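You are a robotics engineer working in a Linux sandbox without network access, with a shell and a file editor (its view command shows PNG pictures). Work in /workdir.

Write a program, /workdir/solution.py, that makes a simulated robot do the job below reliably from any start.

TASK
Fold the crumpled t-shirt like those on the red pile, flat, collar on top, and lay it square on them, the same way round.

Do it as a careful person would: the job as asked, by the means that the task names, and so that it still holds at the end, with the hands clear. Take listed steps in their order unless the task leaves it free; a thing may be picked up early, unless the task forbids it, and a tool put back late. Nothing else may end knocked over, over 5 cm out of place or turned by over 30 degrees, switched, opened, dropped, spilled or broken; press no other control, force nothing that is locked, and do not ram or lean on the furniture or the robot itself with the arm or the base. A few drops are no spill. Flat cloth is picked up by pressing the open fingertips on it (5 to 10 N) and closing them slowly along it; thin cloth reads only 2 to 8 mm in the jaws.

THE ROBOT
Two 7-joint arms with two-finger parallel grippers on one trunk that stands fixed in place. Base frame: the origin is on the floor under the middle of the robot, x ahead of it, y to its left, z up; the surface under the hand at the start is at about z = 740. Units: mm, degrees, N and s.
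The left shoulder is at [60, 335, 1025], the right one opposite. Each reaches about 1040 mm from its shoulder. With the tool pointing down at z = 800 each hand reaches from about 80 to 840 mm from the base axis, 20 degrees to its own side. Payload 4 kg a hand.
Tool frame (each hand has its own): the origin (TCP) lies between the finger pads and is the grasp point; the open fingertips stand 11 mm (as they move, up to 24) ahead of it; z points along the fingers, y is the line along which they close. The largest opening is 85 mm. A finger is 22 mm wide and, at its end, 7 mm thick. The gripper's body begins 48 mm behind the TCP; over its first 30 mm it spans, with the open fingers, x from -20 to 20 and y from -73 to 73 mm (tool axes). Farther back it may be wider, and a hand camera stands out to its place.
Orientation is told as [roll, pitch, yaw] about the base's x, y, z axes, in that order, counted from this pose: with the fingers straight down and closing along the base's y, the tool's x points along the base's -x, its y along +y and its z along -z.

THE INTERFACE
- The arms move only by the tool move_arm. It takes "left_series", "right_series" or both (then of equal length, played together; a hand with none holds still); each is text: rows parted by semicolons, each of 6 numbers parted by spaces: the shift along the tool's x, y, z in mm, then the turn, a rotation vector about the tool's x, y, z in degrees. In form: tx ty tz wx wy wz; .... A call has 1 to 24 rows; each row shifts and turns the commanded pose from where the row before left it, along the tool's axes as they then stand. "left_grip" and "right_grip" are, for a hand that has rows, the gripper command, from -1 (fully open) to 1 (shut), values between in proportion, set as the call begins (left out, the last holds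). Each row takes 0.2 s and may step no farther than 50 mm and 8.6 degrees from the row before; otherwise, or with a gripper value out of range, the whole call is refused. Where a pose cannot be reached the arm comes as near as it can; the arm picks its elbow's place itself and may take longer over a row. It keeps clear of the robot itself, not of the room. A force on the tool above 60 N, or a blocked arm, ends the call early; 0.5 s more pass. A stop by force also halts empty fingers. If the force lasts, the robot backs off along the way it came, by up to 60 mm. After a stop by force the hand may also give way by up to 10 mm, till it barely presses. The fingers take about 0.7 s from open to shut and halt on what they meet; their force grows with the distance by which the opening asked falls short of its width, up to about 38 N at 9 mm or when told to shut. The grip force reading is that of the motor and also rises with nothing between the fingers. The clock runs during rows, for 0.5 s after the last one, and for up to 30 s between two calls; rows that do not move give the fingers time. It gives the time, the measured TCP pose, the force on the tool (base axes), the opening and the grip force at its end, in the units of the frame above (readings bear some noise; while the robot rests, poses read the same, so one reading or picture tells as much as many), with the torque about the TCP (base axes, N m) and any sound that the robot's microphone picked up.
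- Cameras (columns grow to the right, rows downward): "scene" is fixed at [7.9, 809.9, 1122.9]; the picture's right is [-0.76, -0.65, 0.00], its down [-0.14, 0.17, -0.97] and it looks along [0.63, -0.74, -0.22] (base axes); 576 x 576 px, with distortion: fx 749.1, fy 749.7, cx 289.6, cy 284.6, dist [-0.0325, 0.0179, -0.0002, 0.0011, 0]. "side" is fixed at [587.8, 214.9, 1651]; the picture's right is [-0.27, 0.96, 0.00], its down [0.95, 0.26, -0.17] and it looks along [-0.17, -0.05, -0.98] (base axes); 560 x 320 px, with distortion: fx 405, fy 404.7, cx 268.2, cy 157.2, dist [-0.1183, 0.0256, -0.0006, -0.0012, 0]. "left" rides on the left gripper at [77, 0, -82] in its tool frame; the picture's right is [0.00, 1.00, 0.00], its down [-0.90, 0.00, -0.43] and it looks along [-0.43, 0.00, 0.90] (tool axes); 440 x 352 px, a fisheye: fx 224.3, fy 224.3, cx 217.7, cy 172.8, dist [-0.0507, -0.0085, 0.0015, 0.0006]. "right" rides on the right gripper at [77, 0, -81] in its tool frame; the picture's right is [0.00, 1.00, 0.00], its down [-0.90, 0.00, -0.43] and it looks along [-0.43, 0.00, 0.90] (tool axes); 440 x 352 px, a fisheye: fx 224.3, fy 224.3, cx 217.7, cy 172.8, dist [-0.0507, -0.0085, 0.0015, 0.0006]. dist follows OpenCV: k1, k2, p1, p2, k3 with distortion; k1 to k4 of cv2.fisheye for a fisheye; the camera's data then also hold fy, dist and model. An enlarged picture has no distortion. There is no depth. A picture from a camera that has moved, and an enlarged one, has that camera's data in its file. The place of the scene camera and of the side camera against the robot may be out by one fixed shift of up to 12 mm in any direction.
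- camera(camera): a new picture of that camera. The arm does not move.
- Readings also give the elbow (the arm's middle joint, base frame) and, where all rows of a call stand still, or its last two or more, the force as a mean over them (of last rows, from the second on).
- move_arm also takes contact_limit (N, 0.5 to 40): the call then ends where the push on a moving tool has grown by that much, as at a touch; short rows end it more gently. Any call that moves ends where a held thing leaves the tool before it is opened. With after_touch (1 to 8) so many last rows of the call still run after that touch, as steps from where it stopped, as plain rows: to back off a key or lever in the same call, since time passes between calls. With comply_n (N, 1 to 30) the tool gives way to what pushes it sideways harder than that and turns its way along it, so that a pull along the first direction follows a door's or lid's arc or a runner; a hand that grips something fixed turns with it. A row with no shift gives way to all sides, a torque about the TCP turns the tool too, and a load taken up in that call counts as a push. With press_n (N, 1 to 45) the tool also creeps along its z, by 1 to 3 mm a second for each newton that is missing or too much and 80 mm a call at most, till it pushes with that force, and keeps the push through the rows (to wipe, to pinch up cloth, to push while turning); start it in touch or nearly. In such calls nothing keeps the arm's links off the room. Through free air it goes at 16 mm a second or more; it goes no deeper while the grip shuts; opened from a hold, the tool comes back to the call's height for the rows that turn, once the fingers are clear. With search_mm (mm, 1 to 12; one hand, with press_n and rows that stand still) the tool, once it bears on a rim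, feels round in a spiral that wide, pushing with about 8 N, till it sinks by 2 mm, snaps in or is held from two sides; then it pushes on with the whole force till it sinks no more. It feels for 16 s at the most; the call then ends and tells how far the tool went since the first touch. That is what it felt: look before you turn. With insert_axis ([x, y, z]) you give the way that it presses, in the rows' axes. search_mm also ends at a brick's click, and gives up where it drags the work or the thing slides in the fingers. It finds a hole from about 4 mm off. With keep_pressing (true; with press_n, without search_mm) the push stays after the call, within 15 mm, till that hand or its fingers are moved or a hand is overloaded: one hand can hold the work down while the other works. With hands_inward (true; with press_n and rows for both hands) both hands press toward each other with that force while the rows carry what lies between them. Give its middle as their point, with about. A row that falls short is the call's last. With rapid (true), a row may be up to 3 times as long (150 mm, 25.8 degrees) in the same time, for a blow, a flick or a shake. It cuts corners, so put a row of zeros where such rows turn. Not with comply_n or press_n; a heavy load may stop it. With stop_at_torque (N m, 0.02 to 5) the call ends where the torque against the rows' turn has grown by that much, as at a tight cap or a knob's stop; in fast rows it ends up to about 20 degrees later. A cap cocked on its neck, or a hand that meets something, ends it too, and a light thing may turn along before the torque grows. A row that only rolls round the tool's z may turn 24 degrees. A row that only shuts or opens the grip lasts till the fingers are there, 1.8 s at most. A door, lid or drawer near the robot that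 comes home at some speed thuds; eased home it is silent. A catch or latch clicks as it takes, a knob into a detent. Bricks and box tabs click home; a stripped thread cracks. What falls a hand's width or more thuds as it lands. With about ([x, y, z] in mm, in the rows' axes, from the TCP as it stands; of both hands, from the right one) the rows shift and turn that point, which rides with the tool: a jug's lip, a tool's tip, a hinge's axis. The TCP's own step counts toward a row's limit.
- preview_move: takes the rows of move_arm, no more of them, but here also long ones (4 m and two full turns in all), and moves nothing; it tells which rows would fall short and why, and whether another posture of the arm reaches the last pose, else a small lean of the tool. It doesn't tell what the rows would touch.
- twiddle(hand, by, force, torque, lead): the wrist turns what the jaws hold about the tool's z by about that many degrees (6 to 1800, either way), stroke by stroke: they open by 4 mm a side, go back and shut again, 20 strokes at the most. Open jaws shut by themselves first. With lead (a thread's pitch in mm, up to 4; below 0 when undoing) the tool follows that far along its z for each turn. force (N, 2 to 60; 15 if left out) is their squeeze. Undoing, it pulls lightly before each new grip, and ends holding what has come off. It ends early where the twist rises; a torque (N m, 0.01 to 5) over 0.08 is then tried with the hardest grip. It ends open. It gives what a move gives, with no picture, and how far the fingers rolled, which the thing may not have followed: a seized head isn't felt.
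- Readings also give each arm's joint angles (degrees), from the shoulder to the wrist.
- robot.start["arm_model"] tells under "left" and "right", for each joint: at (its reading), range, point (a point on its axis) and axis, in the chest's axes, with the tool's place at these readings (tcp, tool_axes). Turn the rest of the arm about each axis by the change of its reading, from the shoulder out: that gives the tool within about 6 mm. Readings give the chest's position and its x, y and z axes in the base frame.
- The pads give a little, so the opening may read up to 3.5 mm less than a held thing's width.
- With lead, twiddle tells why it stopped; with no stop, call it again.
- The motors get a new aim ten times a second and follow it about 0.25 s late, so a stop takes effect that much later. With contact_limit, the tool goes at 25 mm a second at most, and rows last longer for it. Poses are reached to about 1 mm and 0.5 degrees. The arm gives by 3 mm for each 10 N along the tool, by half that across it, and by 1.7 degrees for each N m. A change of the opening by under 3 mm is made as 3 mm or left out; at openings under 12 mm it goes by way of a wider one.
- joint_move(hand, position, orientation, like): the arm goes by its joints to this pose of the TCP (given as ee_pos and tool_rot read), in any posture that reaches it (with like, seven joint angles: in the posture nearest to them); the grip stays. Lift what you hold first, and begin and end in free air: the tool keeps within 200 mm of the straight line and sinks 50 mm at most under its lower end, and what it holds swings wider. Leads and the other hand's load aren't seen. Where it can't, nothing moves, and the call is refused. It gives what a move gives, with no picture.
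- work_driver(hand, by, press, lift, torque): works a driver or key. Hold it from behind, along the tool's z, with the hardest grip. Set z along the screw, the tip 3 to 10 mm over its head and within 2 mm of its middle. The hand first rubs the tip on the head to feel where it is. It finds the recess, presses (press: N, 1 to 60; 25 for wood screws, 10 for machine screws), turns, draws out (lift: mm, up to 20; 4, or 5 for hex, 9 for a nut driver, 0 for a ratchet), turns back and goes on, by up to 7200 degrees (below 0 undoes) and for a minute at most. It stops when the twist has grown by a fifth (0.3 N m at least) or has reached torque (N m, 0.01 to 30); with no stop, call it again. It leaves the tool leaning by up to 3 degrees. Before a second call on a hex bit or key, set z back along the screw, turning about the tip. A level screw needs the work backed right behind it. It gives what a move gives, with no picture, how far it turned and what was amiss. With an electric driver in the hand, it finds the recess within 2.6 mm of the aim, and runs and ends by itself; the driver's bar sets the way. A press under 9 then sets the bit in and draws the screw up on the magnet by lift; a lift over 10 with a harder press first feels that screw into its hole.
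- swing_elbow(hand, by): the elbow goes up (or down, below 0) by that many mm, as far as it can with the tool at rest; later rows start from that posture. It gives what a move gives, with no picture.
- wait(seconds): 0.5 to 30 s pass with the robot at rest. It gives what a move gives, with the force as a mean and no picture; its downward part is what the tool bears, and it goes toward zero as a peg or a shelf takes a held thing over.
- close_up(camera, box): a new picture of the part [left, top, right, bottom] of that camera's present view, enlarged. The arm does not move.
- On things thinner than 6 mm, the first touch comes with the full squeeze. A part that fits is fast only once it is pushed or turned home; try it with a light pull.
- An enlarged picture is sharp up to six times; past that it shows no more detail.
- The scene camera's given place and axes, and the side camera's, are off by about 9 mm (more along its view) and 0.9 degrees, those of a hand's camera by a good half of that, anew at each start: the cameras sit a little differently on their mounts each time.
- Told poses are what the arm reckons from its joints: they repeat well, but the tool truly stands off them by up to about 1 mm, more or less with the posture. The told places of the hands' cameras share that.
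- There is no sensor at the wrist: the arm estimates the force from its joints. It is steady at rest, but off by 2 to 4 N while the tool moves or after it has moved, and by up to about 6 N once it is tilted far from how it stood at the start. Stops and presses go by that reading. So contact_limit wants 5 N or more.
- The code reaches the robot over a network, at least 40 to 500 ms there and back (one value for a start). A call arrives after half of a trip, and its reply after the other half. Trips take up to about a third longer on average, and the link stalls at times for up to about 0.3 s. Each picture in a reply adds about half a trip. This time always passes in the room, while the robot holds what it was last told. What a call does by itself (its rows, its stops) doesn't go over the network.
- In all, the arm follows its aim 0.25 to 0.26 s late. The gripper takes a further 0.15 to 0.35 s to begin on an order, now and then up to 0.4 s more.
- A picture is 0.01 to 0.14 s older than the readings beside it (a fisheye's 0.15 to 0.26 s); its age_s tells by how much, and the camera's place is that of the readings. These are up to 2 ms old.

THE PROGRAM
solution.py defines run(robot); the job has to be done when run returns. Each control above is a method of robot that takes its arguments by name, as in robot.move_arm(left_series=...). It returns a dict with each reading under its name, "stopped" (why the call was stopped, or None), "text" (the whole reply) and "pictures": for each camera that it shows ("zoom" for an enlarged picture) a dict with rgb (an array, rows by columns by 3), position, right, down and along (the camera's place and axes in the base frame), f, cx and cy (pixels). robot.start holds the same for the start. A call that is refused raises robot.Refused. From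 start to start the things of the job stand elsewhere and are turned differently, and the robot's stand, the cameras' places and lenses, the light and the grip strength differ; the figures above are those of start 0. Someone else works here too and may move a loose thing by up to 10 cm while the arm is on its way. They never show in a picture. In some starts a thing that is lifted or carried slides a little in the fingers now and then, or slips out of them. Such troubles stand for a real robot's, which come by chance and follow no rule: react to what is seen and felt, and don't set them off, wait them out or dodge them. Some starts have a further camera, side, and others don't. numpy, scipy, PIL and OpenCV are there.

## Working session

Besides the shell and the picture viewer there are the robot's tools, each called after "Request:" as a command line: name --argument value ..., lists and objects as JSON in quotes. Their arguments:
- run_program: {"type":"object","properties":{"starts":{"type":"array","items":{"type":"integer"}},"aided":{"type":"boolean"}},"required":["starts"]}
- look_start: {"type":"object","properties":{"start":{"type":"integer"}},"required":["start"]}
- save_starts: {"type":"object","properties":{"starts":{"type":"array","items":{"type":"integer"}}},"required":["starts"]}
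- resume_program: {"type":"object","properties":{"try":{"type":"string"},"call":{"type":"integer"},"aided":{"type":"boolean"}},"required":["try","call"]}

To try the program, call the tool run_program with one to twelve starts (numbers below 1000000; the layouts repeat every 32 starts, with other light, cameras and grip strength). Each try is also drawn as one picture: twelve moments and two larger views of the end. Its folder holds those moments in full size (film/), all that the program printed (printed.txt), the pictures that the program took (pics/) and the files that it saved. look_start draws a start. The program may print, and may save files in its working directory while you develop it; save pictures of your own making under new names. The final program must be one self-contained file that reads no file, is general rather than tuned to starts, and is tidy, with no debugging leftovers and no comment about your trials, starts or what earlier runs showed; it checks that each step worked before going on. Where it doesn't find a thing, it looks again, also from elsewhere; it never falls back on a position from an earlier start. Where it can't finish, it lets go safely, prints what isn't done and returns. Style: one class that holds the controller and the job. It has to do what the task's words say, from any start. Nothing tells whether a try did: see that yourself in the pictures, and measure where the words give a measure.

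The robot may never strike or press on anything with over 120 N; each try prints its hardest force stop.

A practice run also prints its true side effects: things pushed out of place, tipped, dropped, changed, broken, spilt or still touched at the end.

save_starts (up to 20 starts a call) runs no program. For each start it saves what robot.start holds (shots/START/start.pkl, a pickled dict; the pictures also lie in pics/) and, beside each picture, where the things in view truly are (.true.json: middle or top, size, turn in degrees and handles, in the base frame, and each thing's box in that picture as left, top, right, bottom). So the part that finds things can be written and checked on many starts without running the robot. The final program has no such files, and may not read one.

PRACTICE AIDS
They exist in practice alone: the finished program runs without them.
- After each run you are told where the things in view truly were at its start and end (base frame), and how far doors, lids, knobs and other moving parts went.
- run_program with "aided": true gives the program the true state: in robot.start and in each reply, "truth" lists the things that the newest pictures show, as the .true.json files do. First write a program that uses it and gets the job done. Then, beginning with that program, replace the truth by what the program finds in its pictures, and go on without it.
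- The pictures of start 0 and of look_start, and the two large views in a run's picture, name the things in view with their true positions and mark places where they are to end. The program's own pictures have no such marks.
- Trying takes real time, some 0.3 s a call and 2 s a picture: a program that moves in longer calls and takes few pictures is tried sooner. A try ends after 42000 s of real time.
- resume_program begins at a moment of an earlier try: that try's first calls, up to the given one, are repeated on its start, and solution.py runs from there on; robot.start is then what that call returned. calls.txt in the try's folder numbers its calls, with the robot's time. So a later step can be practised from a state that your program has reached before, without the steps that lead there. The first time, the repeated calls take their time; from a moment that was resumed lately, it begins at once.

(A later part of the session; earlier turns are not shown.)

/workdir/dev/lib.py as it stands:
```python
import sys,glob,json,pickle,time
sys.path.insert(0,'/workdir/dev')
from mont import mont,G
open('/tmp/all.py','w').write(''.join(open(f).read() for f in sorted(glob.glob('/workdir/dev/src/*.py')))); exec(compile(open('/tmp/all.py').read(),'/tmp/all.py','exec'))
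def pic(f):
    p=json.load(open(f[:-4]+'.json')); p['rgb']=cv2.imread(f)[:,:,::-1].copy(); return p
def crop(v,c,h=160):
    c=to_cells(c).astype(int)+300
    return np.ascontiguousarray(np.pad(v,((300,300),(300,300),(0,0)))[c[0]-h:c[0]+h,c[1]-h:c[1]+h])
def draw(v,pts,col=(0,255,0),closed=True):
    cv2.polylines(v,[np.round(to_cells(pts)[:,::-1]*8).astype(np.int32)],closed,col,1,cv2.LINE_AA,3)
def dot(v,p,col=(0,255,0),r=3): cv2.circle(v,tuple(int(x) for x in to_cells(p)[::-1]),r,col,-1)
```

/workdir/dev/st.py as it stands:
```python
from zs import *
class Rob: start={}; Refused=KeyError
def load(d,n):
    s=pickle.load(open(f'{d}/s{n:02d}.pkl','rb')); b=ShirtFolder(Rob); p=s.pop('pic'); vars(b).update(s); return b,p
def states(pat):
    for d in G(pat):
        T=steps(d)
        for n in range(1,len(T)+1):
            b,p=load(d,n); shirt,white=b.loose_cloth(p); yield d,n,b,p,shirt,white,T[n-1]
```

```bash
cd /workdir; cat dev/src/d_job.py
```

```text
    # Laying the shirt out. A lay ends with the hands at a frame's origin, moving along its
    # heading, with the cloth behind them.

    def crowding(self, frames, body, fringe):
        """How badly cloth lies in each frame: its body and its fringe, over an edge or by the pile."""
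        total = 0
        for points, margin, scale in ((body, 22, 9), (fringe, 8, 35)):
            points = place(frames[:, None], points)
            for free in (self.table_margin(points), self.pile_distance(points) - 25):
                total = total + (np.maximum(margin - free, 0).max(-1) / scale) ** 2
        return total

    def frames_for(self, body, fringe, then):
        """The frames that have room for the cloth, and what each costs, the next steps included."""
        (near, right), (_, left) = self.edges
        frames = np.stack(np.meshgrid(np.arange(near + 24, 900, 20), np.arange(max(right, -700), min(left, 700), 15),
                                      np.arange(-180, 180, 10)), -1).reshape(-1, 3)
        frames = frames[self.table_margin(place(frames[:, None], body[::3])).min(-1) > -10]
        cost = self.crowding(frames, np.vstack([body, (body[::2] + body.mean(0)) / 2, body.mean(0)]), fringe)
        frames, cost = frames[cost < cost.min() + 40], cost[cost < cost.min() + 40]
        return frames, cost + then(frames)

    def plan_lay(self, pinches, span, hang, room, give, flips=(False,), check=lambda frame: 0):
        """Chooses where to lay the cloth, and with which hands; returns the frame and the plan.

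        pinches holds one pinch or two, the latter with the cloth on the left of the line from
        the second to the first. room holds the frames that come into question and their costs;
        check gives a closer estimate of the strain in the next steps.
        """
        frames, cost = room
        stations = np.array([(0, hang + 55, hang + 28), (0, 62, 52), (0, 12, 5), (0, 0, 70)], float)
        landing = place(frames[:, None], list(itertools.product(np.linspace(-span / 2, span / 2, 7), (0, 35, 70))))
        cost = cost + 1000 * (self.pile_distance(landing).min(-1) < 32)
        cost = cost + sum(40 * alike(frames, frame) for frame in self.shunned)
        options = []
        for order, flip in itertools.product(itertools.permutations(HANDS, len(pinches)), flips):
            across = np.array([1, -1]) * (-span if flip else span) / 2
            grasp = {hand: pinch[hand] for hand, pinch in zip(order, pinches) if hand in pinch}
            tips = {hand: raised(frames, stations + [x, 0, 0]) for hand, x in zip(order, across)}
            if not grasp:
                continue
            turn = np.zeros(len(frames))
            if len(order) == 2:
                turn = (wrap(heading(tips["left"][:, 0] - tips["right"][:, 0]) - 90)
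                        - wrap(heading(grasp["left"] - grasp["right"]) - 90))
            start = effort({hand: np.array([[*grasp[hand][:2], 0]]) for hand in order},
                           {hand: grasp[hand][2] for hand in order})
            total = cost + effort(tips)[:, :3].sum(-1) + 2 * start + (turn / 60) ** 2 + flip
            for _ in range(6):
                k = total.argmin()
                options.append((total[k], cost[k], frames[k], (grasp, {hand: tips[hand][k] for hand in order}, turn[k])))
                total = np.where(alike(frames, frames[k]), np.inf, total)
        plans = []
        for _, own, frame, way in sorted(options, key=lambda option: option[0])[:8]:
            plan, total, left = self.best_plan(self.lay_tracks(*way), give)
            later = check(frame) if left <= MOST_STRAIN else 0
            plans.append((left > MOST_STRAIN or own > 1000, own + total / 2 + 4 * left ** 2 + 4 * later ** 2, frame, plan))
            if max(left, later) < 1.6:
                break
        impossible, _, frame, plan = min(plans, key=lambda entry: entry[:2])
        self.last_lay = frame
        if impossible:
            raise OutOfReach("the arms can't lay the shirt out")
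        return frame, plan

    def lay_tracks(self, grasp, tips, turn):
        """The hands' poses from these pinches through these places, turning by so many degrees."""
        start, (*goal, high) = np.mean(list(grasp.values()), 0)[:2], np.mean(list(tips.values()), 0)[0]
        inward = self.shirt_place - start
        inward *= min(1, 55 / max(length(inward), 1))
        centre, high = 0.6 * (start + inward) + 0.4 * np.array(goal), high - 10
        if self.pile_distance(np.linspace(start + inward, goal, 12)).min() < 70:
            centre, high = start + inward, high + 60
        floor = self.pile_top - TABLE if self.pile_distance(start) < 0 and len(grasp) == 1 else 0
        tracks = {}
        for hand, stations in tips.items():
            spot, yaw = grasp[hand][:2], grasp[hand][2]
            midway = centre + length(spot - start) * unit(heading(spot - start) + 0.6 * turn)
            track = [(*spot, floor + 90, yaw), (*spot, floor - 0.5, yaw), (*(spot + inward - 0.04 * (spot - start)), floor + 110, yaw),
                     (*midway, high, yaw + 0.6 * turn), *[(*s, yaw + turn) for s in stations]]
            tracks[hand] = np.c_[track, np.zeros((len(track), 2))] + [0, 0, TABLE, 0, 0, 0]
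        return tracks

    def spanned(self, plan, span, part):
        """A part of a plan with the hands no farther apart than this."""
        tracks = {hand: poses[part].copy() for hand, poses in plan.items()}
        apart = tracks["left"][:, :2] - tracks["right"][:, :2]
        for hand, poses in tracks.items():
            poses[:, :2] -= SIDE[hand] * apart / 2 * np.maximum(1 - span / length(apart), 0)[:, None]
        return self.eased(tracks, LOOSE_GIVE[part])[0]

    def hang_and_lay(self, frame, plan):
        """Lifts the cloth with both hands, pulls it just taut between them and lays it out."""
        apart = length(plan["left"][:, :2] - plan["right"][:, :2])
        span = min(0.95 * apart[1], apart[4])
        self.pinch(plan, 32)
        self.move(self.spanned(plan, span, slice(2, 5)), step=49)
        self.move({hand: poses[4:5] for hand, poses in plan.items()}, contact_limit=6)
        span = max(span, length(self.pose("left")[:2] - self.pose("right")[:2]) - 18)
        self.lay_down(self.spanned(plan, span, slice(4, None)), 49, 32)
        self.held, self.shirt_place = place(frame, mirrored([(span / 2, 12)])), place(frame, (0, 170))

    def pinchable(self, shirt):
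        """The part of the shirt's mask where fingers have the table under them and room."""
        return shirt & (self.table_margin(VIEW_POINTS) > 8) & (self.pile_distance(VIEW_POINTS) > 22)

    def draw_out(self, pinch, in_hand=False):
        """Hangs the shirt from one pinch and lays it as a strip, whose far end is one of its corners."""
        def then(frames):
            return 2 * shared_effort(frames, [(0, 20, 150), (0, 420, 150)]).min(0)

        body = resample(mirrored([(20, -10), (70, 200), (70, 440)]), 70)
        room = self.frames_for(body, mirrored([(110, 330), (60, 520)]), then)
        frame, plan = self.plan_lay([pinch], 0, 475, room, LOOSE_GIVE)
        if not in_hand:
            self.pinch(plan, 32)
        self.lay_down({hand: poses[4 if in_hand else 2:] for hand, poses in plan.items()}, 49, 32)
        self.held, self.shirt_place = place(frame, [(1, 0), (-1, 0)]), place(frame, (0, 230))

    def take_back(self):
        """Draws the shirt off the pile."""
        self.shirt_place = place(self.pile, (0, 80))
        self.draw_out({hand: np.r_[self.shirt_place, self.bearing(hand, self.shirt_place)] for hand in HANDS})

    def spread(self, shirt, tips):
        """Hangs the shirt from two tips and lays it out."""
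        def then(frames):
            return 2 * shared_effort(frames, mirrored([(130, 310, 0)]), 0).min(0) + (frames[:, 2] / 45) ** 2

        pinches = [find_pinch(self.pinchable(shirt), tip) for tip in tips]
        if within(np.r_[tips[0], heading(tips[0] - tips[1]) - 90], self.shirt_place)[1] < 0:
            pinches.reverse()
        body = resample(mirrored([(235, -5), (160, 60), (150, 345)]), 70)
        room = self.frames_for(body, mirrored([(255, 0), (200, 150), (150, 400)]), then)
        self.hang_and_lay(*self.plan_lay(pinches, 460, 335, room, LOOSE_GIVE, flips=(False, True)))

    def fold_effort(self, frames):
        """How hard a shirt that lies flat in each of these frames is to fold and put on the pile."""
        total = shared_effort(frames, mirrored([(60, 225, 0)]), 90).min(0)
        for side in (1, -1):
            total += (shared_effort(frames, [(side * 100, down, 0) for down in (44, 410)], 0)
                      + shared_effort(frames, [(-side * 70, down, 180) for down in (44, 410)]) / 2).min(0)
        return total + (wrap(frames[:, 2] - self.pile[2]) / 40) ** 2

    def fold_strain(self, frame):
        """By how far the arms would be past their limits in folding a shirt that lies flat in this frame."""
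        plans = [self.plan_tuck(frame, side, 84, 175) for side in (1, -1)] + [self.plan_half(frame)]
        return max(left for _, left in plans)

    def lay_flat(self, shirt, tips, by_hem):
        """Hangs the shirt from its hem or its shoulders and lays it, the same side up, where it can be folded.

        tips holds the shirt's left corner and its right one. Returns the frame meant for the shirt.
        """
        sign, held, span, hang = (-1, SHIRT_LENGTH - 7, 310, 415) if by_hem else (1, 70, 350, 350)

        def collar(frames):
            return np.append(place(frames, (0, -sign * held)), frames[..., 2:] + 180 * by_hem, -1)

        pinches = [find_pinch(self.pinchable(shirt), tip, heading(tips[0] - tips[1])) for tip in tips[::sign]]
        body, sleeves = resample(tucked(OUTLINE, 160, -160), 60), mirrored(HALF_OUTLINE[5:8])
        room = self.frames_for(sign * (body - [0, held]), sign * (sleeves - [0, held]),
                               lambda frames: self.fold_effort(collar(frames)))
        frame, plan = self.plan_lay(pinches, span, hang, room, NEAT_GIVE, check=lambda frame: self.fold_strain(collar(frame)))
        self.hang_and_lay(frame, plan)
        return collar(frame)

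    def nearest_tips(self, shirt, points):
        edge = contour(self.pinchable(shirt))
        return edge[length(edge[:, None] - points).argmin(0)]

    def turn_over(self, shirt, frame):
        """Hangs the flat shirt from one side and lays it with its other face up; returns the frame meant for it."""
        choices = []
        for side in (1, -1):
            ends = (np.array([SLEEVE_TIP, HALF_OUTLINE[-1]]) * [side, 1])[::-side]
            tips = self.nearest_tips(shirt, place(frame, ends))
            cost = shared_effort(frame[None], np.c_[ends, [100, 100]]).min() + length(tips - place(frame, ends)).sum() / 40
            choices.append((cost, tips))
        pinches = [find_pinch(self.pinchable(shirt), tip) for tip in min(choices, key=lambda choice: choice[0])[1]]
        first, second = (pinch["left"][:2] for pinch in pinches)
        held = np.r_[(first + second) / 2, heading(first - second) - 90]

        def laid(points):
            return within(held, place(frame, points)) * [-1, 1] + [0, 12]

        def then(frames):
            left, right = np.swapaxes(raised(frames, np.c_[laid([(-130, 415), (130, 415)]), [0, 0]]), 0, 1)
            up = heading(left - right) - 90
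            return 2 * effort({"left": left, "right": right}, dict.fromkeys(HANDS, up)) + (wrap(up) / 50) ** 2

        room = self.frames_for(laid(resample(tucked(OUTLINE, 150, -150), 60)), laid(mirrored(HALF_OUTLINE[6:8])), then)
        goal, plan = self.plan_lay(pinches, length(first - second) + 10, 405, room, LOOSE_GIVE, flips=(True,))
        self.hang_and_lay(goal, plan)
        collar, hem = place(goal, laid([(0, 0), (0, SHIRT_LENGTH)]))
        return np.r_[collar, heading(collar - hem)]
```

```bash
cd /workdir; cat dev/src/e_job.py dev/src/f_run.py dev/src/y_dev.py; cat dev/exp.py dev/mk.sh dev/mkl.sh dev/lr.sh
```

```text
    # Opening the shirt out

    def fitted(self, shirt, frame, lines):
        """The shirt's frame and fold lines, and the errors along its body's outline."""
        def visible(points):
            return (self.table_margin(points) > 6) & (self.pile_distance(points) > 35)

        return fit_outline(shirt, frame, lines, visible)

    def fit_whole(self, shirt, hem, meant):
        """The frame of the shirt if it lies spread out (else None), and how far its outline is off."""
        guesses = [] if meant is None else [meant]
        if hem is not None:
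            up = heading(hem[0] - hem[1]) - 90
            guesses.append(np.r_[hem.mean(0) + SHIRT_LENGTH * unit(up), up])
        fits = [self.fitted(shirt, guess, {}) for guess in guesses]
        frame, _, errors = min(fits, key=lambda fit: fit[2].mean(), default=(None, None, [99]))
        return frame if np.percentile(errors, 70) < 16 else None, np.percentile(errors, 90)

    def sharpest_tip(self, shirt):
        edge = contour(self.pinchable(shirt))
        tips = np.c_[edge, np.full(len(edge), 100)]
        reach = np.minimum(*(effort({hand: tips}) for hand in HANDS))
        score = corners(edge)[1] + 0.4 * length(edge - middle(shirt)) - 8 * reach - 100 * (self.pile_distance(edge) < 35)
        return edge[score.argmax()]

    def far_tips(self, shirt):
        """The tip that hung lowest from the line last held, and the tip farthest from that."""
        edge = contour(self.pinchable(shirt))
        depth = length(edge[:, None] - np.linspace(*self.held, 12)).min(-1)
        sharp = 0.25 * corners(edge)[1]
        first = edge[(depth + sharp).argmax()]
        return first, edge[(length(edge - first) + sharp).argmax()]

    def outer_tips(self, shirt, frame):
        """The two tips that reach out farthest to the sides, well away from the hem: the sleeves."""
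        edge = contour(self.pinchable(shirt))
        across, down = within(frame, edge).T
        return [edge[(side * across - 0.5 * np.maximum(down, SLEEVE_TIP[1])).argmax()] for side in (1, -1)]

    def any_spot(self, shirt):
        spots = VIEW_POINTS[self.pinchable(shirt)]
        return spots[self.random.integers(len(spots))]

    def open_out(self):
        """Works on the shirt till it lies flat with its print up; returns its frame.

        Hung from any point, its lowest point is a corner. Hung from two corners in turn, it soon
        hangs from its sleeves, which frees the hem; hung from the hem, it frees the collar.
        """
        meant, after_hem = None, False
        flat_lays = spreads = setbacks = 0
        while setbacks < 6:
            shirt, white = self.see_shirt()
            on_table = area(self.pinchable(shirt)) > 12000
            hem = find_hem(shirt) if on_table else None
            frame, misfit = self.fit_whole(shirt, hem, meant) if on_table else (None, None)
            if frame is not None and area(white) > 2000:
                if max(misfit, abs(within(frame, middle(white))[0])) < 8 + 2 * flat_lays:
                    if self.fold_strain(frame) <= MOST_STRAIN:
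                        return frame
                    self.shunned.append(self.last_lay)
            by_hem = hem is not None and not after_hem and (frame is not None or spreads < 12)
            if area(shirt) < 72000 and spreads:
                spreads += 1
            try:
                if not on_table:
                    self.take_back()
                    meant, flat_lays, spreads = None, 0, 0
                elif setbacks >= 3 or flat_lays >= 8 or self.held is None or (spreads >= 6 and frame is None and not by_hem):
                    tip = (self.any_spot(shirt) if setbacks >= 2 else
                           self.sharpest_tip(shirt) if self.held is None else self.far_tips(shirt)[0])
                    self.draw_out(find_pinch(self.pinchable(shirt), tip))
                    meant, flat_lays, spreads = None, 0, 0
                elif frame is not None and area(white) < 400:
                    meant, by_hem = self.turn_over(shirt, frame), False
                elif by_hem or frame is not None:
                    tips = hem if by_hem else self.nearest_tips(shirt, place(frame, mirrored([SHOULDER_SEAM])))
                    meant, flat_lays = self.lay_flat(shirt, tips, by_hem), flat_lays + 1
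                else:
                    self.spread(shirt, self.far_tips(shirt) if meant is None else self.outer_tips(shirt, meant))
                    meant, spreads = None, spreads + 1
                after_hem, setbacks = by_hem and meant is not None, 0
            except Trouble as trouble:
                after_hem, setbacks = by_hem, setbacks + 1
                if self.recover(trouble):
                    meant, after_hem, spreads = None, False, 0
        raise Trouble("the shirt couldn't be laid flat")

    def recover(self, trouble):
        """Frees the hands after a step that failed. Returns whether cloth was laid down."""
        if isinstance(trouble, OutOfReach):
            self.shunned.append(self.last_lay)
        return self.let_go()

    def let_go(self):
        """Frees and parks both hands, laying down what they hold. Returns whether they held cloth."""
        holder = min(filter(self.holds, HANDS), default=None,
                     key=lambda hand: length(self.pose(hand)[:2] - SHOULDER[hand][:2]))
        self.grip([hand for hand in HANDS if hand != holder], 45)
        self.rise(HANDS)
        if holder:
            self.held = None
            with suppress(Trouble):
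                high = np.array([self.edges[0, 0] + 300, SIDE[holder] * 300, TABLE + 480, 0, 15, 0], float)
                self.unwind(OTHER[holder], self.parked(OTHER[holder]))
                self.unwind(holder, high)
                self.shirt_place = high[:2]
                self.draw_out({holder: high[[0, 1, 3]]}, in_hand=True)
            self.grip([holder], 45)
            self.rise([holder])
        with suppress(Trouble):
            self.park()
        return holder is not None

    # Folding

    def plan_tuck(self, frame, side, line, height):
        """A plan to lift the shirt along a line and lay it back so that the side beyond ends up under."""
        path = [(0, 90, 0), (0, -0.5, 0), (-0.8 * height, height, 0), (-0.95 * height, height - 5, 0),
                (-65, 55, 20), (-15, 20, 30), (20, 6, 30), (10, 70, 15)]
        tracks = [[(*place(frame, (side * (line + wider + out), down)), TABLE + up, frame[2], 0, -side * roll)
                   for out, up, roll in path] for wider, down in ((-self.taper, 44), (self.taper, SHIRT_LENGTH - 17))]
        give = np.array([(20, 40, 10), (15, 40, 0)] + [(15, 40, 30)] * 2 + [(15, 40, 20)] * 3 + [(30, 40, 40)], float)
        return self.shared_plan(tracks, give)

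    def fold(self, plan, left, opening):
        if left > 2 * MOST_STRAIN:
            raise OutOfReach("the arms can't reach the fold")
        self.pinch(plan, opening)
        self.lay_down({hand: poses[2:] for hand, poses in plan.items()}, 35, 24)

    def fold_sides(self, frame):
        """Tucks both sides under; returns the frame in the middle of the strip that is left.

        The first fold widens a little when the second is made, and both do when the strip is halved.
        """
        lines, half = {}, self.pile_size[0] / 2 - 4
        first = min((1, -1), key=lambda side: length(place(frame, (side * 150, 200)) - self.pile_middle))
        for side, height in ((first, 190), (-first, 165)):
            line = half - 0.5 * (lines[first] + 8 - half) if lines else half - 5
            self.fold(*self.plan_tuck(frame, side, line, height), 30)
            shirt, white = self.see_shirt()
            if area(white) < 2000:
                raise Trouble("the print isn't on top after a tuck")
            frame, lines, errors = self.fitted(shirt, np.r_[place(frame, (side * 15, 0)), frame[2]], {**lines, side: line + 4})
            if np.percentile(errors, 90) > 11 or abs(lines[side] - half) > 20:
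                raise Trouble("a side didn't fold under neatly")
        return np.r_[place(frame, ((lines[1] - lines[-1]) / 2, 0)), frame[2]]

    taper, grasp_x, grasp_opening = 0, 56, 50

    def plan_half(self, frame):
        """A plan to pick the strip up across its middle, which halves it, and lay it on the pile."""
        fold, top = self.pile_size[1] + 6, self.pile_top + 6
        goal = np.r_[place(self.pile, (0, -7)), frame[2] + wrap(self.pile[2] - frame[2])]
        path = [(frame, fold, TABLE + 90, 0), (frame, fold, TABLE - 1, 0), (frame, fold - 110, TABLE + 170, 0),
                (frame, fold - 150, top + 255, 0), (goal, -45, top + 250, 0), (goal, -45, top + 205, 0),
                (goal, fold - 80, top + 50, 20), (goal, fold - 14, top + 6, 35), (goal, fold + 10, top + 60, 25)]
        tracks = [[(*place(at, (side * self.grasp_x, down)), z, at[2] + 90, 0, -lean) for at, down, z, lean in path]
                  for side in (1, -1)]
        give = np.array([(20, 30, 10), (12, 30, 5), (15, 20, 30)] + [(15, 25, 40)] * 3
                        + [(12, 20, 25), (10, 15, 20), (30, 40, 40)], float)
        return self.shared_plan(tracks, give)

    def inspect(self):
        """How far the shirt on the pile is off in each respect, as shares of what may pass."""
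        picture = self.look(self.pile_middle, 230)[1]
        cloth = cloth_and_print(top_view(picture, self.pile_top + 15))[0]
        white = cloth_and_print(top_view(picture, self.pile_top + 30))[1] & (self.pile_distance(VIEW_POINTS) < 0)
        if area(white) < 2000:
            return {"its print isn't on top": np.inf}
        stack = max(regions(cloth, 0), key=lambda part: area(part & grown(white, 20)))
        edge, spots = within(self.pile, contour(stack)), within(self.pile, VIEW_POINTS[white])
        low, high, size = edge.min(0), edge.max(0), self.pile_size + 10
        frame, body, _ = fit_packet(stack, self.pile_middle, [self.pile[2]])
        beyond = box_distance(within(frame, contour(stack)), np.array([-body[0] / 2, 0]), body * [0.5, 1])
        return {"its size is off": np.abs(high - low - size).max() / 23,
                "its edges are off": np.abs([low + [size[0] / 2, 5], high - size * [0.5, 1] + [0, 5]]).max() / 20,
                "it isn't in the middle": np.abs(spots.mean(0) - PRINT_MIDDLE).max() / 18,
                "it lies askew": abs(wrap(frame[2] - self.pile[2])) / 7,
                "a part sticks out": beyond.max() / 13}

    def work(self):
        """Does the job, starting afresh where a fold fails. Returns what is still amiss, or None."""
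        self.survey()
        for _ in range(6):
            try:
                frame = self.fold_sides(self.open_out())
                self.measure_pile()
                self.fold(*self.plan_half(frame), self.grasp_opening)
                self.held, self.shirt_place = None, None
                amiss = ", ".join(flaw for flaw, share in self.inspect().items() if share > 1)
                if not amiss or self.pinches > MOST_PINCHES - 15:
                    break
            except Trouble as trouble:
                amiss, self.held = str(trouble), None
                self.recover(trouble)
        return amiss or None


def run(robot):
    folder = ShirtFolder(robot)
    try:
        amiss = folder.work()
    except (Trouble, OutOfTries) as trouble:
        amiss = str(trouble)
    with suppress(Trouble):
        folder.let_go()
    print(f"Not done: the shirt doesn't lie neatly on the pile ({amiss})." if amiss else "The shirt lies folded on the pile.")

import time,os,re,builtins,pickle,traceback,sys
np.set_printoptions(suppress=True,precision=1,linewidth=200)
def log(*a):
    with open('log.txt','a') as f: builtins.print(*a,file=f)
KEEP=('mounts','edges','pile','pile_size','pile_top','shirt_place','calls','held','taper','grasp_x','grasp_opening')
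class Dev(ShirtFolder):
    limit=9000; again=False
    def __init__(s,robot):
        super().__init__(robot); s.t0=time.time(); s.n=0; s.calls=0; s.view=None; s.finals=0; s.known={}
        m=re.search(r'start(\d+)',os.getcwd()); s.id=int(m.group(1)) if m else -1
    def vary(s): pass
    def inspect(s):
        r=super().inspect(); s.shots=[s.last[1]]; t=s.truth(); s.finals+=1
        log('  * FINAL',s.finals,{k[-10:]:round(float(v),2) for k,v in r.items()},'pile',s.pile,s.pile_size,round(s.pile_top),'par',s.taper,s.grasp_x,s.grasp_opening)
        s.view=top_view(s.shots[0],s.pile_top+15); s.c=s.pile_middle; s.n+=1
        cv2.polylines(s.view,[to_cells(place(s.pile,packet_outline(*s.pile_size)))[:,::-1].round().astype(np.int32)],True,(0,255,0)); s.save(); s.view=None
        hand='left' if s.pile_middle[1]>0 else 'right'
        try:
            for turn in (SIDE[hand]*-80,):
                d=s.bearing(hand,s.pile_middle)+turn
                s.travel({hand:np.r_[s.pile_middle-230*unit(d),TABLE+160,d+180,-42,0]},rest=2); w=s.picture(hand)
                q=project(w,np.c_[s.pile_middle+170*unit(np.arange(0,360,30)),np.tile([TABLE,TABLE+90],6)]); b=np.r_[np.clip(q.min(0),0,(440,352)),np.clip(q.max(0),0,(440,352))]
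                s.shots.append(s.picture(hand,[int(v) for v in b]))
                s.rise([hand]); s.move({hand:[s.pose(hand)+[0,0,150,0,0,0]]})
        except Trouble as e: log('side view',e)
        s.park()
        pickle.dump({k:getattr(s,k) for k in KEEP+('shots',)}|{'truth':t,'r':r},open(f'final{s.finals}.pkl','wb'))
        s.vary()
        if s.again and time.time()-s.t0>s.limit-2600: log('ABORT done'); raise SystemExit
        return {'again':2} if s.again else r
    def fitted(s,shirt,frame,lines):
        r=super().fitted(shirt,frame,lines); log(f'  * fit {r[0]} { {k:round(float(v)) for k,v in r[1].items()} } body {np.percentile(r[2],[50,70,90,100])} print {area(s.white):.0f}',within(r[0],middle(s.white)) if s.white.any() else ''); return r
    def recover(s,trouble): log(f'  * trouble {trouble}'); return super().recover(trouble)
    def call(s,control,**kw):
        r=super().call(control,**kw); s.calls+=1; l=s.state
        if control in('camera','close_up'): return r
        if control=='preview_move':
            if 'fall short' in r['text']: log('      preview',r['text'][:250])
            return r
        if time.time()-s.t0>s.limit: log('ABORT time'); raise SystemExit
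        st=[f.name for f in traceback.extract_stack()[:-1] if f.filename==traceback.extract_stack()[-1].filename and f.name not in('run','work','move','<genexpr>')]
        n=max([v.count(';')+1 for k,v in kw.items() if k.endswith('series')]+[0])
        log(f"[{time.time()-s.t0:5.0f}] #{s.calls} t={l['t']:.1f} {'>'.join(st[-3:])} {n}r {(l['stopped'] or '')[:90]}",*[f"{h[0].upper()}{s.pose(h).round().astype(int).tolist()} F{l[h+'_ft_force']} w{l[h+'_width']} q{np.round(l[h+'_joint angles']).astype(int).tolist()}".replace(', ',',') for h in HANDS if h+'_series' in kw or kw.get('hand')==h])
        for ln in r['text'].split('\n'):
            if not re.match(r'(t:|left_|right_|chest|left joints|right joints|stop)',ln): log('      !',ln[:200])
        return r
    def truth(s):
        t=s.state.get('truth')
        if t is None: return None
        if isinstance(t,dict): t=t['things']
        out=None
        for x in t:
            if 'lies_open' in x: log('   truth',{k:v for k,v in x.items() if k not in('name','box')}); out=x
            elif 'yaw' in x:
                k=x['centre'][2]>760; v=np.r_[x['centre'][:2],x['yaw']]
                if k not in s.known or np.abs(v-s.known[k]).max()>2: log('  * PILE',k,v,'was',s.known.get(k)); s.known[k]=v
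        return out
    def see_shirt(s):
        shirt,white=super().see_shirt(); s.white=white; t=s.truth(); s.n+=1
        s.view=top_view(s.seen[1],743); s.c=middle(shirt) if shirt.any() else s.pile_middle; s.save()
        pickle.dump({k:getattr(s,k) for k in KEEP}|{'pic':s.seen[1],'truth':t},open(f's{s.n:02d}.pkl','wb'))
        log(f'  * SEE {s.n} at call {s.calls} area {area(shirt):.0f} print {area(white):.0f}'); return shirt,white
    def save(s):
        c=to_cells(s.c).astype(int)+200
        cv2.imwrite(f'c{s.n:02d}.png',np.pad(s.view,((200,200),(200,200),(0,0)))[c[0]-160:c[0]+160,c[1]-160:c[1]+160,::-1])
    def pinch(s,plan,opening):
        fr=[(f.f_code.co_name,f.f_locals) for f,_ in traceback.walk_stack(sys._getframe())]
        op=[('hem' if v['by_hem'] else 'shoulders') if n=='lay_flat' else 'tuck' if n=='fold_sides' else n for n,v in fr if n in('take_back','draw_out','spread','lay_flat','turn_over','fold_sides')]
        op=op[-1] if op else 'half'; log('  * OP',op,s.last_lay)
        if s.view is not None:
            for h,p in plan.items():
                a,b=(tuple(int(v) for v in to_cells(p[1][:2]+k*opening/2*unit(p[1][3]+90))[::-1]) for k in(1,-1))
                cv2.line(s.view,a,b,(0,255,0) if h=='left' else (0,160,255),2)
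            c=to_cells(s.c).astype(int); cv2.putText(s.view,op,(int(c[1])-145,int(c[0])+152),0,0.6,(0,0,255),2); s.save()
        super().pinch(plan,opening)
    def best_plan(s,tracks,give):
        r=super().best_plan(tracks,give); log(f'      plan {list(tracks)} {r[1]:.1f} {r[2]:.1f}'); return r
    def look(s,*a,**k):
        s.last=super().look(*a,**k)
        if a[1]==320: s.seen=s.last
        return s.last
def guarded(f):
    def run(robot):
        try: f(robot)
        except (Exception,SystemExit): log(traceback.format_exc())
    return run
class Exp(Dev):
    limit=10000; again=True
    def vary(s):
        s.taper,s.grasp_x,s.grasp_opening=[(0,56,50),(3,56,50),(0,66,50),(0,56,36)][(s.id+s.finals)%4]
@guarded
def run(robot):
    e=Exp(robot); e.vary(); log(e.work())
cd /workdir; cat dev/src/*.py ${1:-dev/exp.py} > solution.py; python3 -m py_compile solution.py; date
cd /workdir; cat dev/src/*.py dev/labbase.py dev/lab.py > solution.py; python3 -m py_compile solution.py; date
date; cd /workdir; d=$(ls -d runs/* | tail -1); echo $d; grep -vE "truth|plan|look>|park>|PILE" $d/log.txt | sed -E 's/ q\[[^]]*\]//g' | cut -c1-${1:-200}; tail -1 $d/calls.txt; cp $d/lab.png dev/v.png
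```

```bash
cd /workdir; cat dev/labbase.py dev/lab.py; ls runs | tail -30; ls dev; cat dev/fake.py
```

```text
class Lab(Dev):
    limit=1e9
    def restore(s,d,n):
        st=pickle.load(open(f'/workdir/runs/{d}/s{n:02d}.pkl','rb')); s.pic=st.pop('pic'); st.pop('truth'); vars(s).update(st); s.n=n; s.tiles=[]
        s.shirt,s.white=s.loose_cloth(s.pic); return s
    def snap(s,name,frame,at=None,half=190,hands=True):
        if at is None: at=(s.pose('left')[:3]+s.pose('right')[:3])/2; at[2]=max(at[2]-110,760)
        w=s.call('camera',camera='scene')['pictures']['scene']; t=s.state.get('truth'); t=t['things'] if isinstance(t,dict) else t
        for x in t or []:
            if 'lies_open' in x: log('  * SNAP',name,*[f"{nm}{np.r_[within(frame,np.array(p[:2])),p[2]-TABLE].round().astype(int).tolist()}" for nm,p in zip('HHSSN',x['own_corners']+[x['neck']])],'top',x['top_z']-TABLE,'w',s.state['left_width'],s.state['right_width'])
        c=project(w,np.array([at]))[0]; r=half*w['f']/length(at-w['position']); b=np.clip(np.r_[c-r,c+r],0,576)
        ims=[s.call('close_up',camera='scene',box=[int(v) for v in b])['pictures']['zoom']['rgb'] if min(b[2]-b[0],b[3]-b[1])>30 else w['rgb']]
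        if hands: ims+=[s.picture(h)['rgb'] for h in HANDS]
        for k,im in enumerate(ims):
            v=cv2.resize(np.ascontiguousarray(im[:,:,::-1]),(400,360),interpolation=cv2.INTER_AREA); cv2.putText(v,name+' '+('scene','L','R')[k],(4,16),0,0.55,(0,255,255),2); s.tiles.append(v)
        s.flush()
    def flush(s,cols=4):
        T=s.tiles+[0*s.tiles[0]]*(-len(s.tiles)%cols); cv2.imwrite('lab.png',np.vstack([np.hstack(T[i:i+cols]) for i in range(0,len(T),cols)]))
    def top(s,name,frame,h=755,depth=220,mid=110):
        p=s.look(place(frame,(0,mid)),1.1*mid+90)[1]; g=(mid+50)/180; I=np.indices((360,400)); P=place(frame,np.dstack([(200-I[1])*g,mid+(I[0]-180)*g]))
        px=project(p,np.dstack([P,np.full((360,400),h)])).astype(np.float32); v=cv2.convertScaleAbs(cv2.remap(np.ascontiguousarray(p['rgb'][:,:,::-1]),px[...,0],px[...,1],cv2.INTER_CUBIC),alpha=1.3)
        px=lambda o:np.c_[200-o[:,0]/g,180+(o[:,1]-mid)/g].round().astype(np.int32)
        cv2.polylines(v,[px(packet_outline(178,depth))],True,(0,255,0),1,cv2.LINE_AA); t=s.state.get('truth'); t=t['things'] if isinstance(t,dict) else t
        for x in t or []:
            if 'lies_open' in x:
                log('  * TOP',name,*[f"{nm}{np.r_[within(frame,np.array(p[:2])),p[2]-TABLE].round().astype(int).tolist()}" for nm,p in zip('HHSSN',x['own_corners']+[x['neck']])],'top',x['top_z']-TABLE)
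                for nm,p in zip('HHSSN',x['own_corners']+[x['neck']]):
                    q=tuple(int(k) for k in px(within(frame,np.array([p[:2]])))[0]); cv2.circle(v,q,2,(0,255,255),-1); cv2.putText(v,nm,(q[0]+4,q[1]),0,0.4,(255,255,0),1)
        cv2.putText(v,name,(4,16),0,0.55,(0,255,255),2); s.tiles.append(v); s.flush()
    def hf(s):
        a,b=s.pose('left')[:2],s.pose('right')[:2]; return np.r_[(a+b)/2,heading(a-b)-90]
    def tucks(s,frame,cmd=(87,87),heights=(190,165)):
        lines={}; first=min((1,-1),key=lambda side:length(place(frame,(side*150,200))-s.pile_middle))
        for side,height,line in zip((first,-first),heights,cmd):
            s.fold(*s.plan_tuck(frame,side,line,height),30); shirt,white=s.see_shirt()
            frame,lines,errors=s.fitted(shirt,np.r_[place(frame,(side*15,0)),frame[2]],{**lines,side:line+4}); s.top('tuck',frame,748,435,217)
        return np.r_[place(frame,((lines[1]-lines[-1])/2,0)),frame[2]]
    def two(s,frame,x,path,apart=0):
        t={h:np.array([(*place(frame,(SIDE[h]*x,d)),TABLE+z,frame[2]+90,0,-l) for d,z,l in path],float) for h in HANDS}
        t['right']=turned_round(t['right'])
        for h in HANDS: t[h][:,4]-=apart
        return t
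    def go(s,t,a,b=None,**k): return s.move({h:p[a:b or a+1] for h,p in t.items()},**k)
@guarded
def run(robot):
    s=Lab(robot).restore('020_start16',9); f=np.array([777.7,175.7,18.]); f=np.r_[place(f,(5,0)),f[2]]
    shirt,white=s.see_shirt(); e=within(f,contour(shirt)); end=e[:,1].max(); row=e[np.abs(e[:,1]-end+20)<8]; cx=(row[:,0].min()+row[:,0].max())/2; log('edge',end,cx,e[:,1].min())
    g=s.pile; top=s.pile_top+6-TABLE; fold=s.pile_size[1]+6
    path=[(f,cx,end-18,95,20),(f,cx,end-18,6,20),(f,cx,end-90,150,10),(f,cx,end-150,top+255,10),(g,0,-35,top+250,10),(g,0,-35,top+205,10),(g,0,fold-80,top+50,20),(g,0,fold-14,top+8,35),(g,0,fold+10,top+60,25)]
    t={'right':turned_round([(*place(a,(x,d)),TABLE+z,a[2]+90,0,-l) for a,x,d,z,l in path])}
    s.pinch(t,55); s.snap('pinched',f,s.pose('right')[:3])
    s.go(t,2,4,step=35); s.snap('hang',np.r_[s.pose('right')[:2],f[2]])
    s.go(t,4,6,step=35); s.snap('over',g)
    s.lay_down({h:p[6:] for h,p in t.items()},35,24)
    s.top('packet',g,s.pile_top+15); s.snap('packet',g,np.r_[s.pile_middle,790],hands=False)
018_start1
019_start0
019_start1
019_start10
019_start11
019_start2
019_start3
019_start4
019_start5
019_start6
019_start7
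019_start8
019_start9
020_start12
020_start13
020_start14
020_start15
020_start16
020_start17
020_start18
020_start19
020_start20
020_start21
020_start22
020_start23
021_start21
022_start22
023_start16
024_start16
025_start16
E.pkl
af.py
base0.py
base1.py
ed.py
exp.py
exp011.py
exp012.py
exp013.py
exp015.py
fake.py
fin.py
geo.py
kin.py
lab.py
labbase.py
lay.py
lg.py
lib.py
lr.sh
mk.sh
mkl.sh
mont.py
ov0.png
ov1.png
ov2.png
ov2.py
ov3.png
overview.py
seq.py
show.sh
sl.py
sm.sh
solution020.py
src
src016
src019
src020
src_old
st.py
t.py
t2.py
tab.png
tk.py
v.png
v1.png
zs.py
from st import *
class FakeRobot:
    class Refused(Exception): pass
    def __init__(s):
        s.p={'left':np.array([430,620,1044.]),'right':np.array([430,-620,1044.])}; s.a={h:np.diag([-1.,1,-1]) for h in HANDS}; s.w={h:85. for h in HANDS}; s.start=s.read(); s.rows=0
    def read(s):
        r={'t':0,'stopped':None,'text':''}
        for h in HANDS:
            r[h+'_ee_pos']=s.p[h].copy(); r[h+'_tool_rot']=Rotation.from_matrix(s.a[h]*[-1,1,-1]).as_euler('xyz',degrees=True); r[h+'_width']=s.w[h]; r[h+'_ft_force']=np.zeros(3)
            r[h+'_joint angles']=[-SIDE[h]*heading(s.p[h][:2]-SHOULDER[h][:2])]+[0]*6
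        return r
    def move_arm(s,**k):
        for h in HANDS:
            if h+'_series' in k:
                R=np.array([[float(v) for v in r.split()] for r in k[h+'_series'].split(';')]); m=3 if k.get('rapid') else 1
                assert len(R)<=24 and length(R[:,:3]).max()<=50*m and length(R[:,3:]).max()<=8.6*m,R
                for r in R: s.p[h]=s.p[h]+s.a[h]@r[:3]; s.a[h]=s.a[h]@Rotation.from_rotvec(r[3:],degrees=True).as_matrix()
                if h+'_grip' in k: s.w[h]=max(3,(1-k[h+'_grip'])*42.5)
        return s.read()
    def preview_move(s,**k): return {'text':''}
    def wait(s,**k): return s.read()
    def joint_move(s,hand,position,orientation,like):
        s.p[hand]=np.array(position); s.a[hand]=Rotation.from_euler('xyz',orientation,degrees=True).as_matrix()*[-1,1,-1]; return s.read()
class Done(BaseException): pass
class Off(ShirtFolder):
    def setup(s,d,n):
        st=pickle.load(open(f'{d}/s{n:02d}.pkl','rb')); s.pic=st.pop('pic'); vars(s).update(st); s.seen=0; s.res=[]; s.ops=[]; return s
    def see_shirt(s):
        s.seen+=1
        if s.seen>1: raise Done
        return s.loose_cloth(s.pic)
    def pinch(s,plan,opening):
        s.ops.append(([('hem' if f.f_locals['by_hem'] else 'shoulders') if f.f_code.co_name=='lay_flat' else f.f_code.co_name for f,_ in traceback.walk_stack(sys._getframe()) if f.f_code.co_name in('take_back','draw_out','spread','lay_flat','turn_over','fold')][-1],plan)); super().pinch(plan,opening)
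    def best_plan(s,t,g):
        r=super().best_plan(t,g); s.res.append(f"{r[1]:.0f}/{r[2]:.1f}"); return r
    def recover(s,t): print('   trouble',t); return super().recover(t)
if __name__=='__main__':
    for d in G(sys.argv[1]):
        for n in range(1,len(G(d+'/s*.pkl'))+1):
            b=Off(FakeRobot()).setup(d,n); t0=time.time()
            if b.loose_cloth(b.pic)[0] is None or area(b.loose_cloth(b.pic)[0])<25000: continue
            if n>1 and b.held is None: b.held=b.shirt_place+np.array([[150,200],[150,-200]])
            try: r=b.open_out()
            except Done: r=None
            op,plan=b.ops[-1] if b.ops else ('FLAT',{})
            print(d[5:],n,op,r if r is not None else b.last_lay,*b.res[-5:],f'{time.time()-t0:.1f}s',[int(wrap(p[1,3]-heading(plan['left'][1,:2]-plan['right'][1,:2]),180)) for p in plan.values()] if op in('hem','shoulders') else '')
```

```bash
cd /workdir; for d in runs/024* runs/025*; do echo $d; ls $d; done; cat runs/024*/solution.py 2>/dev/null | tail -40; cat dev/ed.py dev/sm.sh dev/seq.py dev/fin.py
```

```text
runs/024_start16
calls.txt
film
film.png
lab.png
log.txt
pics
printed.txt
solution.py
runs/025_start16
c10.png
calls.txt
film
film.png
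lab.png
log.txt
pics
printed.txt
s10.pkl
solution.py
    def flush(s,cols=4):
        T=s.tiles+[0*s.tiles[0]]*(-len(s.tiles)%cols); cv2.imwrite('lab.png',np.vstack([np.hstack(T[i:i+cols]) for i in range(0,len(T),cols)]))
    def top(s,name,frame,h=755,depth=220,mid=110):
        p=s.look(place(frame,(0,mid)),1.1*mid+90)[1]; g=(mid+50)/180; I=np.indices((360,400)); P=place(frame,np.dstack([(200-I[1])*g,mid+(I[0]-180)*g]))
        px=project(p,np.dstack([P,np.full((360,400),h)])).astype(np.float32); v=cv2.convertScaleAbs(cv2.remap(np.ascontiguousarray(p['rgb'][:,:,::-1]),px[...,0],px[...,1],cv2.INTER_CUBIC),alpha=1.3)
        px=lambda o:np.c_[200-o[:,0]/g,180+(o[:,1]-mid)/g].round().astype(np.int32)
        cv2.polylines(v,[px(packet_outline(178,depth))],True,(0,255,0),1,cv2.LINE_AA); t=s.state.get('truth'); t=t['things'] if isinstance(t,dict) else t
        for x in t or []:
            if 'lies_open' in x:
                log('  * TOP',name,*[f"{nm}{np.r_[within(frame,np.array(p[:2])),p[2]-TABLE].round().astype(int).tolist()}" for nm,p in zip('HHSSN',x['own_corners']+[x['neck']])],'top',x['top_z']-TABLE)
                for nm,p in zip('HHSSN',x['own_corners']+[x['neck']]):
                    q=tuple(int(k) for k in px(within(frame,np.array([p[:2]])))[0]); cv2.circle(v,q,2,(0,255,255),-1); cv2.putText(v,nm,(q[0]+4,q[1]),0,0.4,(255,255,0),1)
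        cv2.putText(v,name,(4,16),0,0.55,(0,255,255),2); s.tiles.append(v); s.flush()
    def hf(s):
        a,b=s.pose('left')[:2],s.pose('right')[:2]; return np.r_[(a+b)/2,heading(a-b)-90]
    def tucks(s,frame,cmd=(87,87),heights=(190,165)):
        lines={}; first=min((1,-1),key=lambda side:length(place(frame,(side*150,200))-s.pile_middle))
        for side,height,line in zip((first,-first),heights,cmd):
            s.fold(*s.plan_tuck(frame,side,line,height),30); shirt,white=s.see_shirt()
            frame,lines,errors=s.fitted(shirt,np.r_[place(frame,(side*15,0)),frame[2]],{**lines,side:line+4}); s.top('tuck',frame,748,435,217)
        return np.r_[place(frame,((lines[1]-lines[-1])/2,0)),frame[2]]
    def two(s,frame,x,path,apart=0):
        t={h:np.array([(*place(frame,(SIDE[h]*x,d)),TABLE+z,frame[2]+90,0,-l) for d,z,l in path],float) for h in HANDS}
        t['right']=turned_round(t['right'])
        for h in HANDS: t[h][:,4]-=apart
        return t
    def go(s,t,a,b=None,**k): return s.move({h:p[a:b or a+1] for h,p in t.items()},**k)
@guarded
def run(robot):
    s=Lab(robot).restore('020_start16',9); f=np.array([777.7,175.7,18.]); f=np.r_[place(f,(5,0)),f[2]]
    s.top('strip',f,748,435,217)
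    t=s.two(f,58,[(224,90,0),(224,-1,0),(120,140,15),(25,198,35),(120,195,30),(220,150,20),(300,50,20),(330,8,35),(354,70,25)],6)
    s.pinch(t,70); s.snap('pinched',f,hands=False)
    s.go(t,2,step=35); s.snap('rise',f,hands=False)
    s.go(t,3,step=35); s.snap('peak',f)
    s.go(t,4,step=35); s.snap('back',f,hands=False)
    s.go(t,5,step=35); s.snap('back2',f,hands=False)
    s.lay_down({h:p[6:] for h,p in t.items()},35,24)
    s.top('packet',np.r_[place(f,(0,110)),f[2]]); s.snap('packet',f,np.r_[place(f,(0,220)),760],hands=False)
    s.park(); log('  * PARKED',s.calls)
def sub(f,a,b,n=1):
    p='/workdir/dev/src/'+f.removesuffix('.py')+'.py'; s=open(p).read(); assert s.count(a)>=1,(f,a); assert n is None or s.count(a)==n,(f,a,s.count(a)); open(p,'w').write(s.replace(a,b))
def cut(f,a,z,b):
    p='/workdir/dev/src/'+f.removesuffix('.py')+'.py'; s=open(p).read(); i=s.index(a); j=s.index(z,i+1) if z else len(s); open(p,'w').write(s[:i]+b+s[j:])
cd /workdir; for d in $(ls -dv runs/$1_start*); do echo "== ${d##*_}: $(grep -E '^\[' $d/log.txt | tail -1 | cut -c1-20) $(grep -E '\* OP|\* trouble|^ABORT|\* FINAL|Error|PILE.*was \[' $d/log.txt | sed -E 's/  \* OP (\w+).*/\1/; s/  \* trouble (.{0,70}).*/[!\1]/; s/.*FINAL.*/FINAL/; s/.*PILE.*/{PILE}/; s/draw_out/strip/; s/spread/sp/; s/shoulders/sh/; s/turn_over/turn/' | tr '\n' ' ')"; done
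import sys; sys.path.insert(0,'dev')
from mont import *
fs=[]; n=int(sys.argv[3]) if len(sys.argv)>3 else 0; C=int(sys.argv[4]) if len(sys.argv)>4 else 9
for s in sys.argv[2].split(','):
    f=G(f'runs/{sys.argv[1]}_start{s}/c*.png')[n:]; fs+=f+[np.zeros((320,320,3),np.uint8)]*(-len(f)%C)
mont(fs,C,scale=1800/C/300,crop=(10,320,10,310))
from lib import *
def fview(s,p,h,half=170,g=0.85):
    k=int(2*half/g); I=np.indices((k,k)); fr=s['pile']; P=place(fr,np.dstack([half-g*I[1],s['pile_size'][1]/2-half+g*I[0]]))
    px=project(p,np.dstack([P,np.full((k,k),h)])).astype(np.float32); v=cv2.remap(np.ascontiguousarray(p['rgb'][:,:,::-1]),px[...,0],px[...,1],cv2.INTER_CUBIC)
    v=cv2.convertScaleAbs(v,alpha=1.3); o=packet_outline(*s['pile_size']); q=np.c_[(half-o[:,0])/g,(o[:,1]+half-s['pile_size'][1]/2)/g]
    cv2.polylines(v,[q.round().astype(np.int32)],True,(0,255,0),1,cv2.LINE_AA)
    t=s.get('truth')
    if t:
        for nm,p in zip(['H','H','S','S','N'],t['own_corners']+[t['neck']]):
            o=within(fr,np.array(p[:2])); q=(int((half-o[0])/g),int((o[1]+half-s['pile_size'][1]/2)/g)); cv2.circle(v,q,2,(0,255,255),-1); cv2.putText(v,f'{nm}{p[2]-782:.0f}',(q[0]+4,q[1]),0,0.4,(255,255,0),1)
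        cv2.putText(v,f"top {t['top_z']-782:.0f}",(5,k-8),0,0.5,(0,0,0),1)
    return v
if __name__=='__main__':
    T=[];L=[]; side=len(sys.argv)>4
    for f in G(sys.argv[1]+'/final*.pkl'):
        s=pickle.load(open(f,'rb')); L.append(f[5:-4].replace('start','').replace('final',''))
        T.append(cv2.resize(s['shots'][-1]['rgb'][:,:,::-1],(440,int(440*s['shots'][-1]['rgb'].shape[0]/s['shots'][-1]['rgb'].shape[1]))) if side else fview(s,s['shots'][0],s['pile_top']+15))
        if side: T[-1]=np.pad(T[-1],((0,400),(0,0),(0,0)))[:300]
    mont(T,int(sys.argv[2]),labels=L,scale=float(sys.argv[3]))
```

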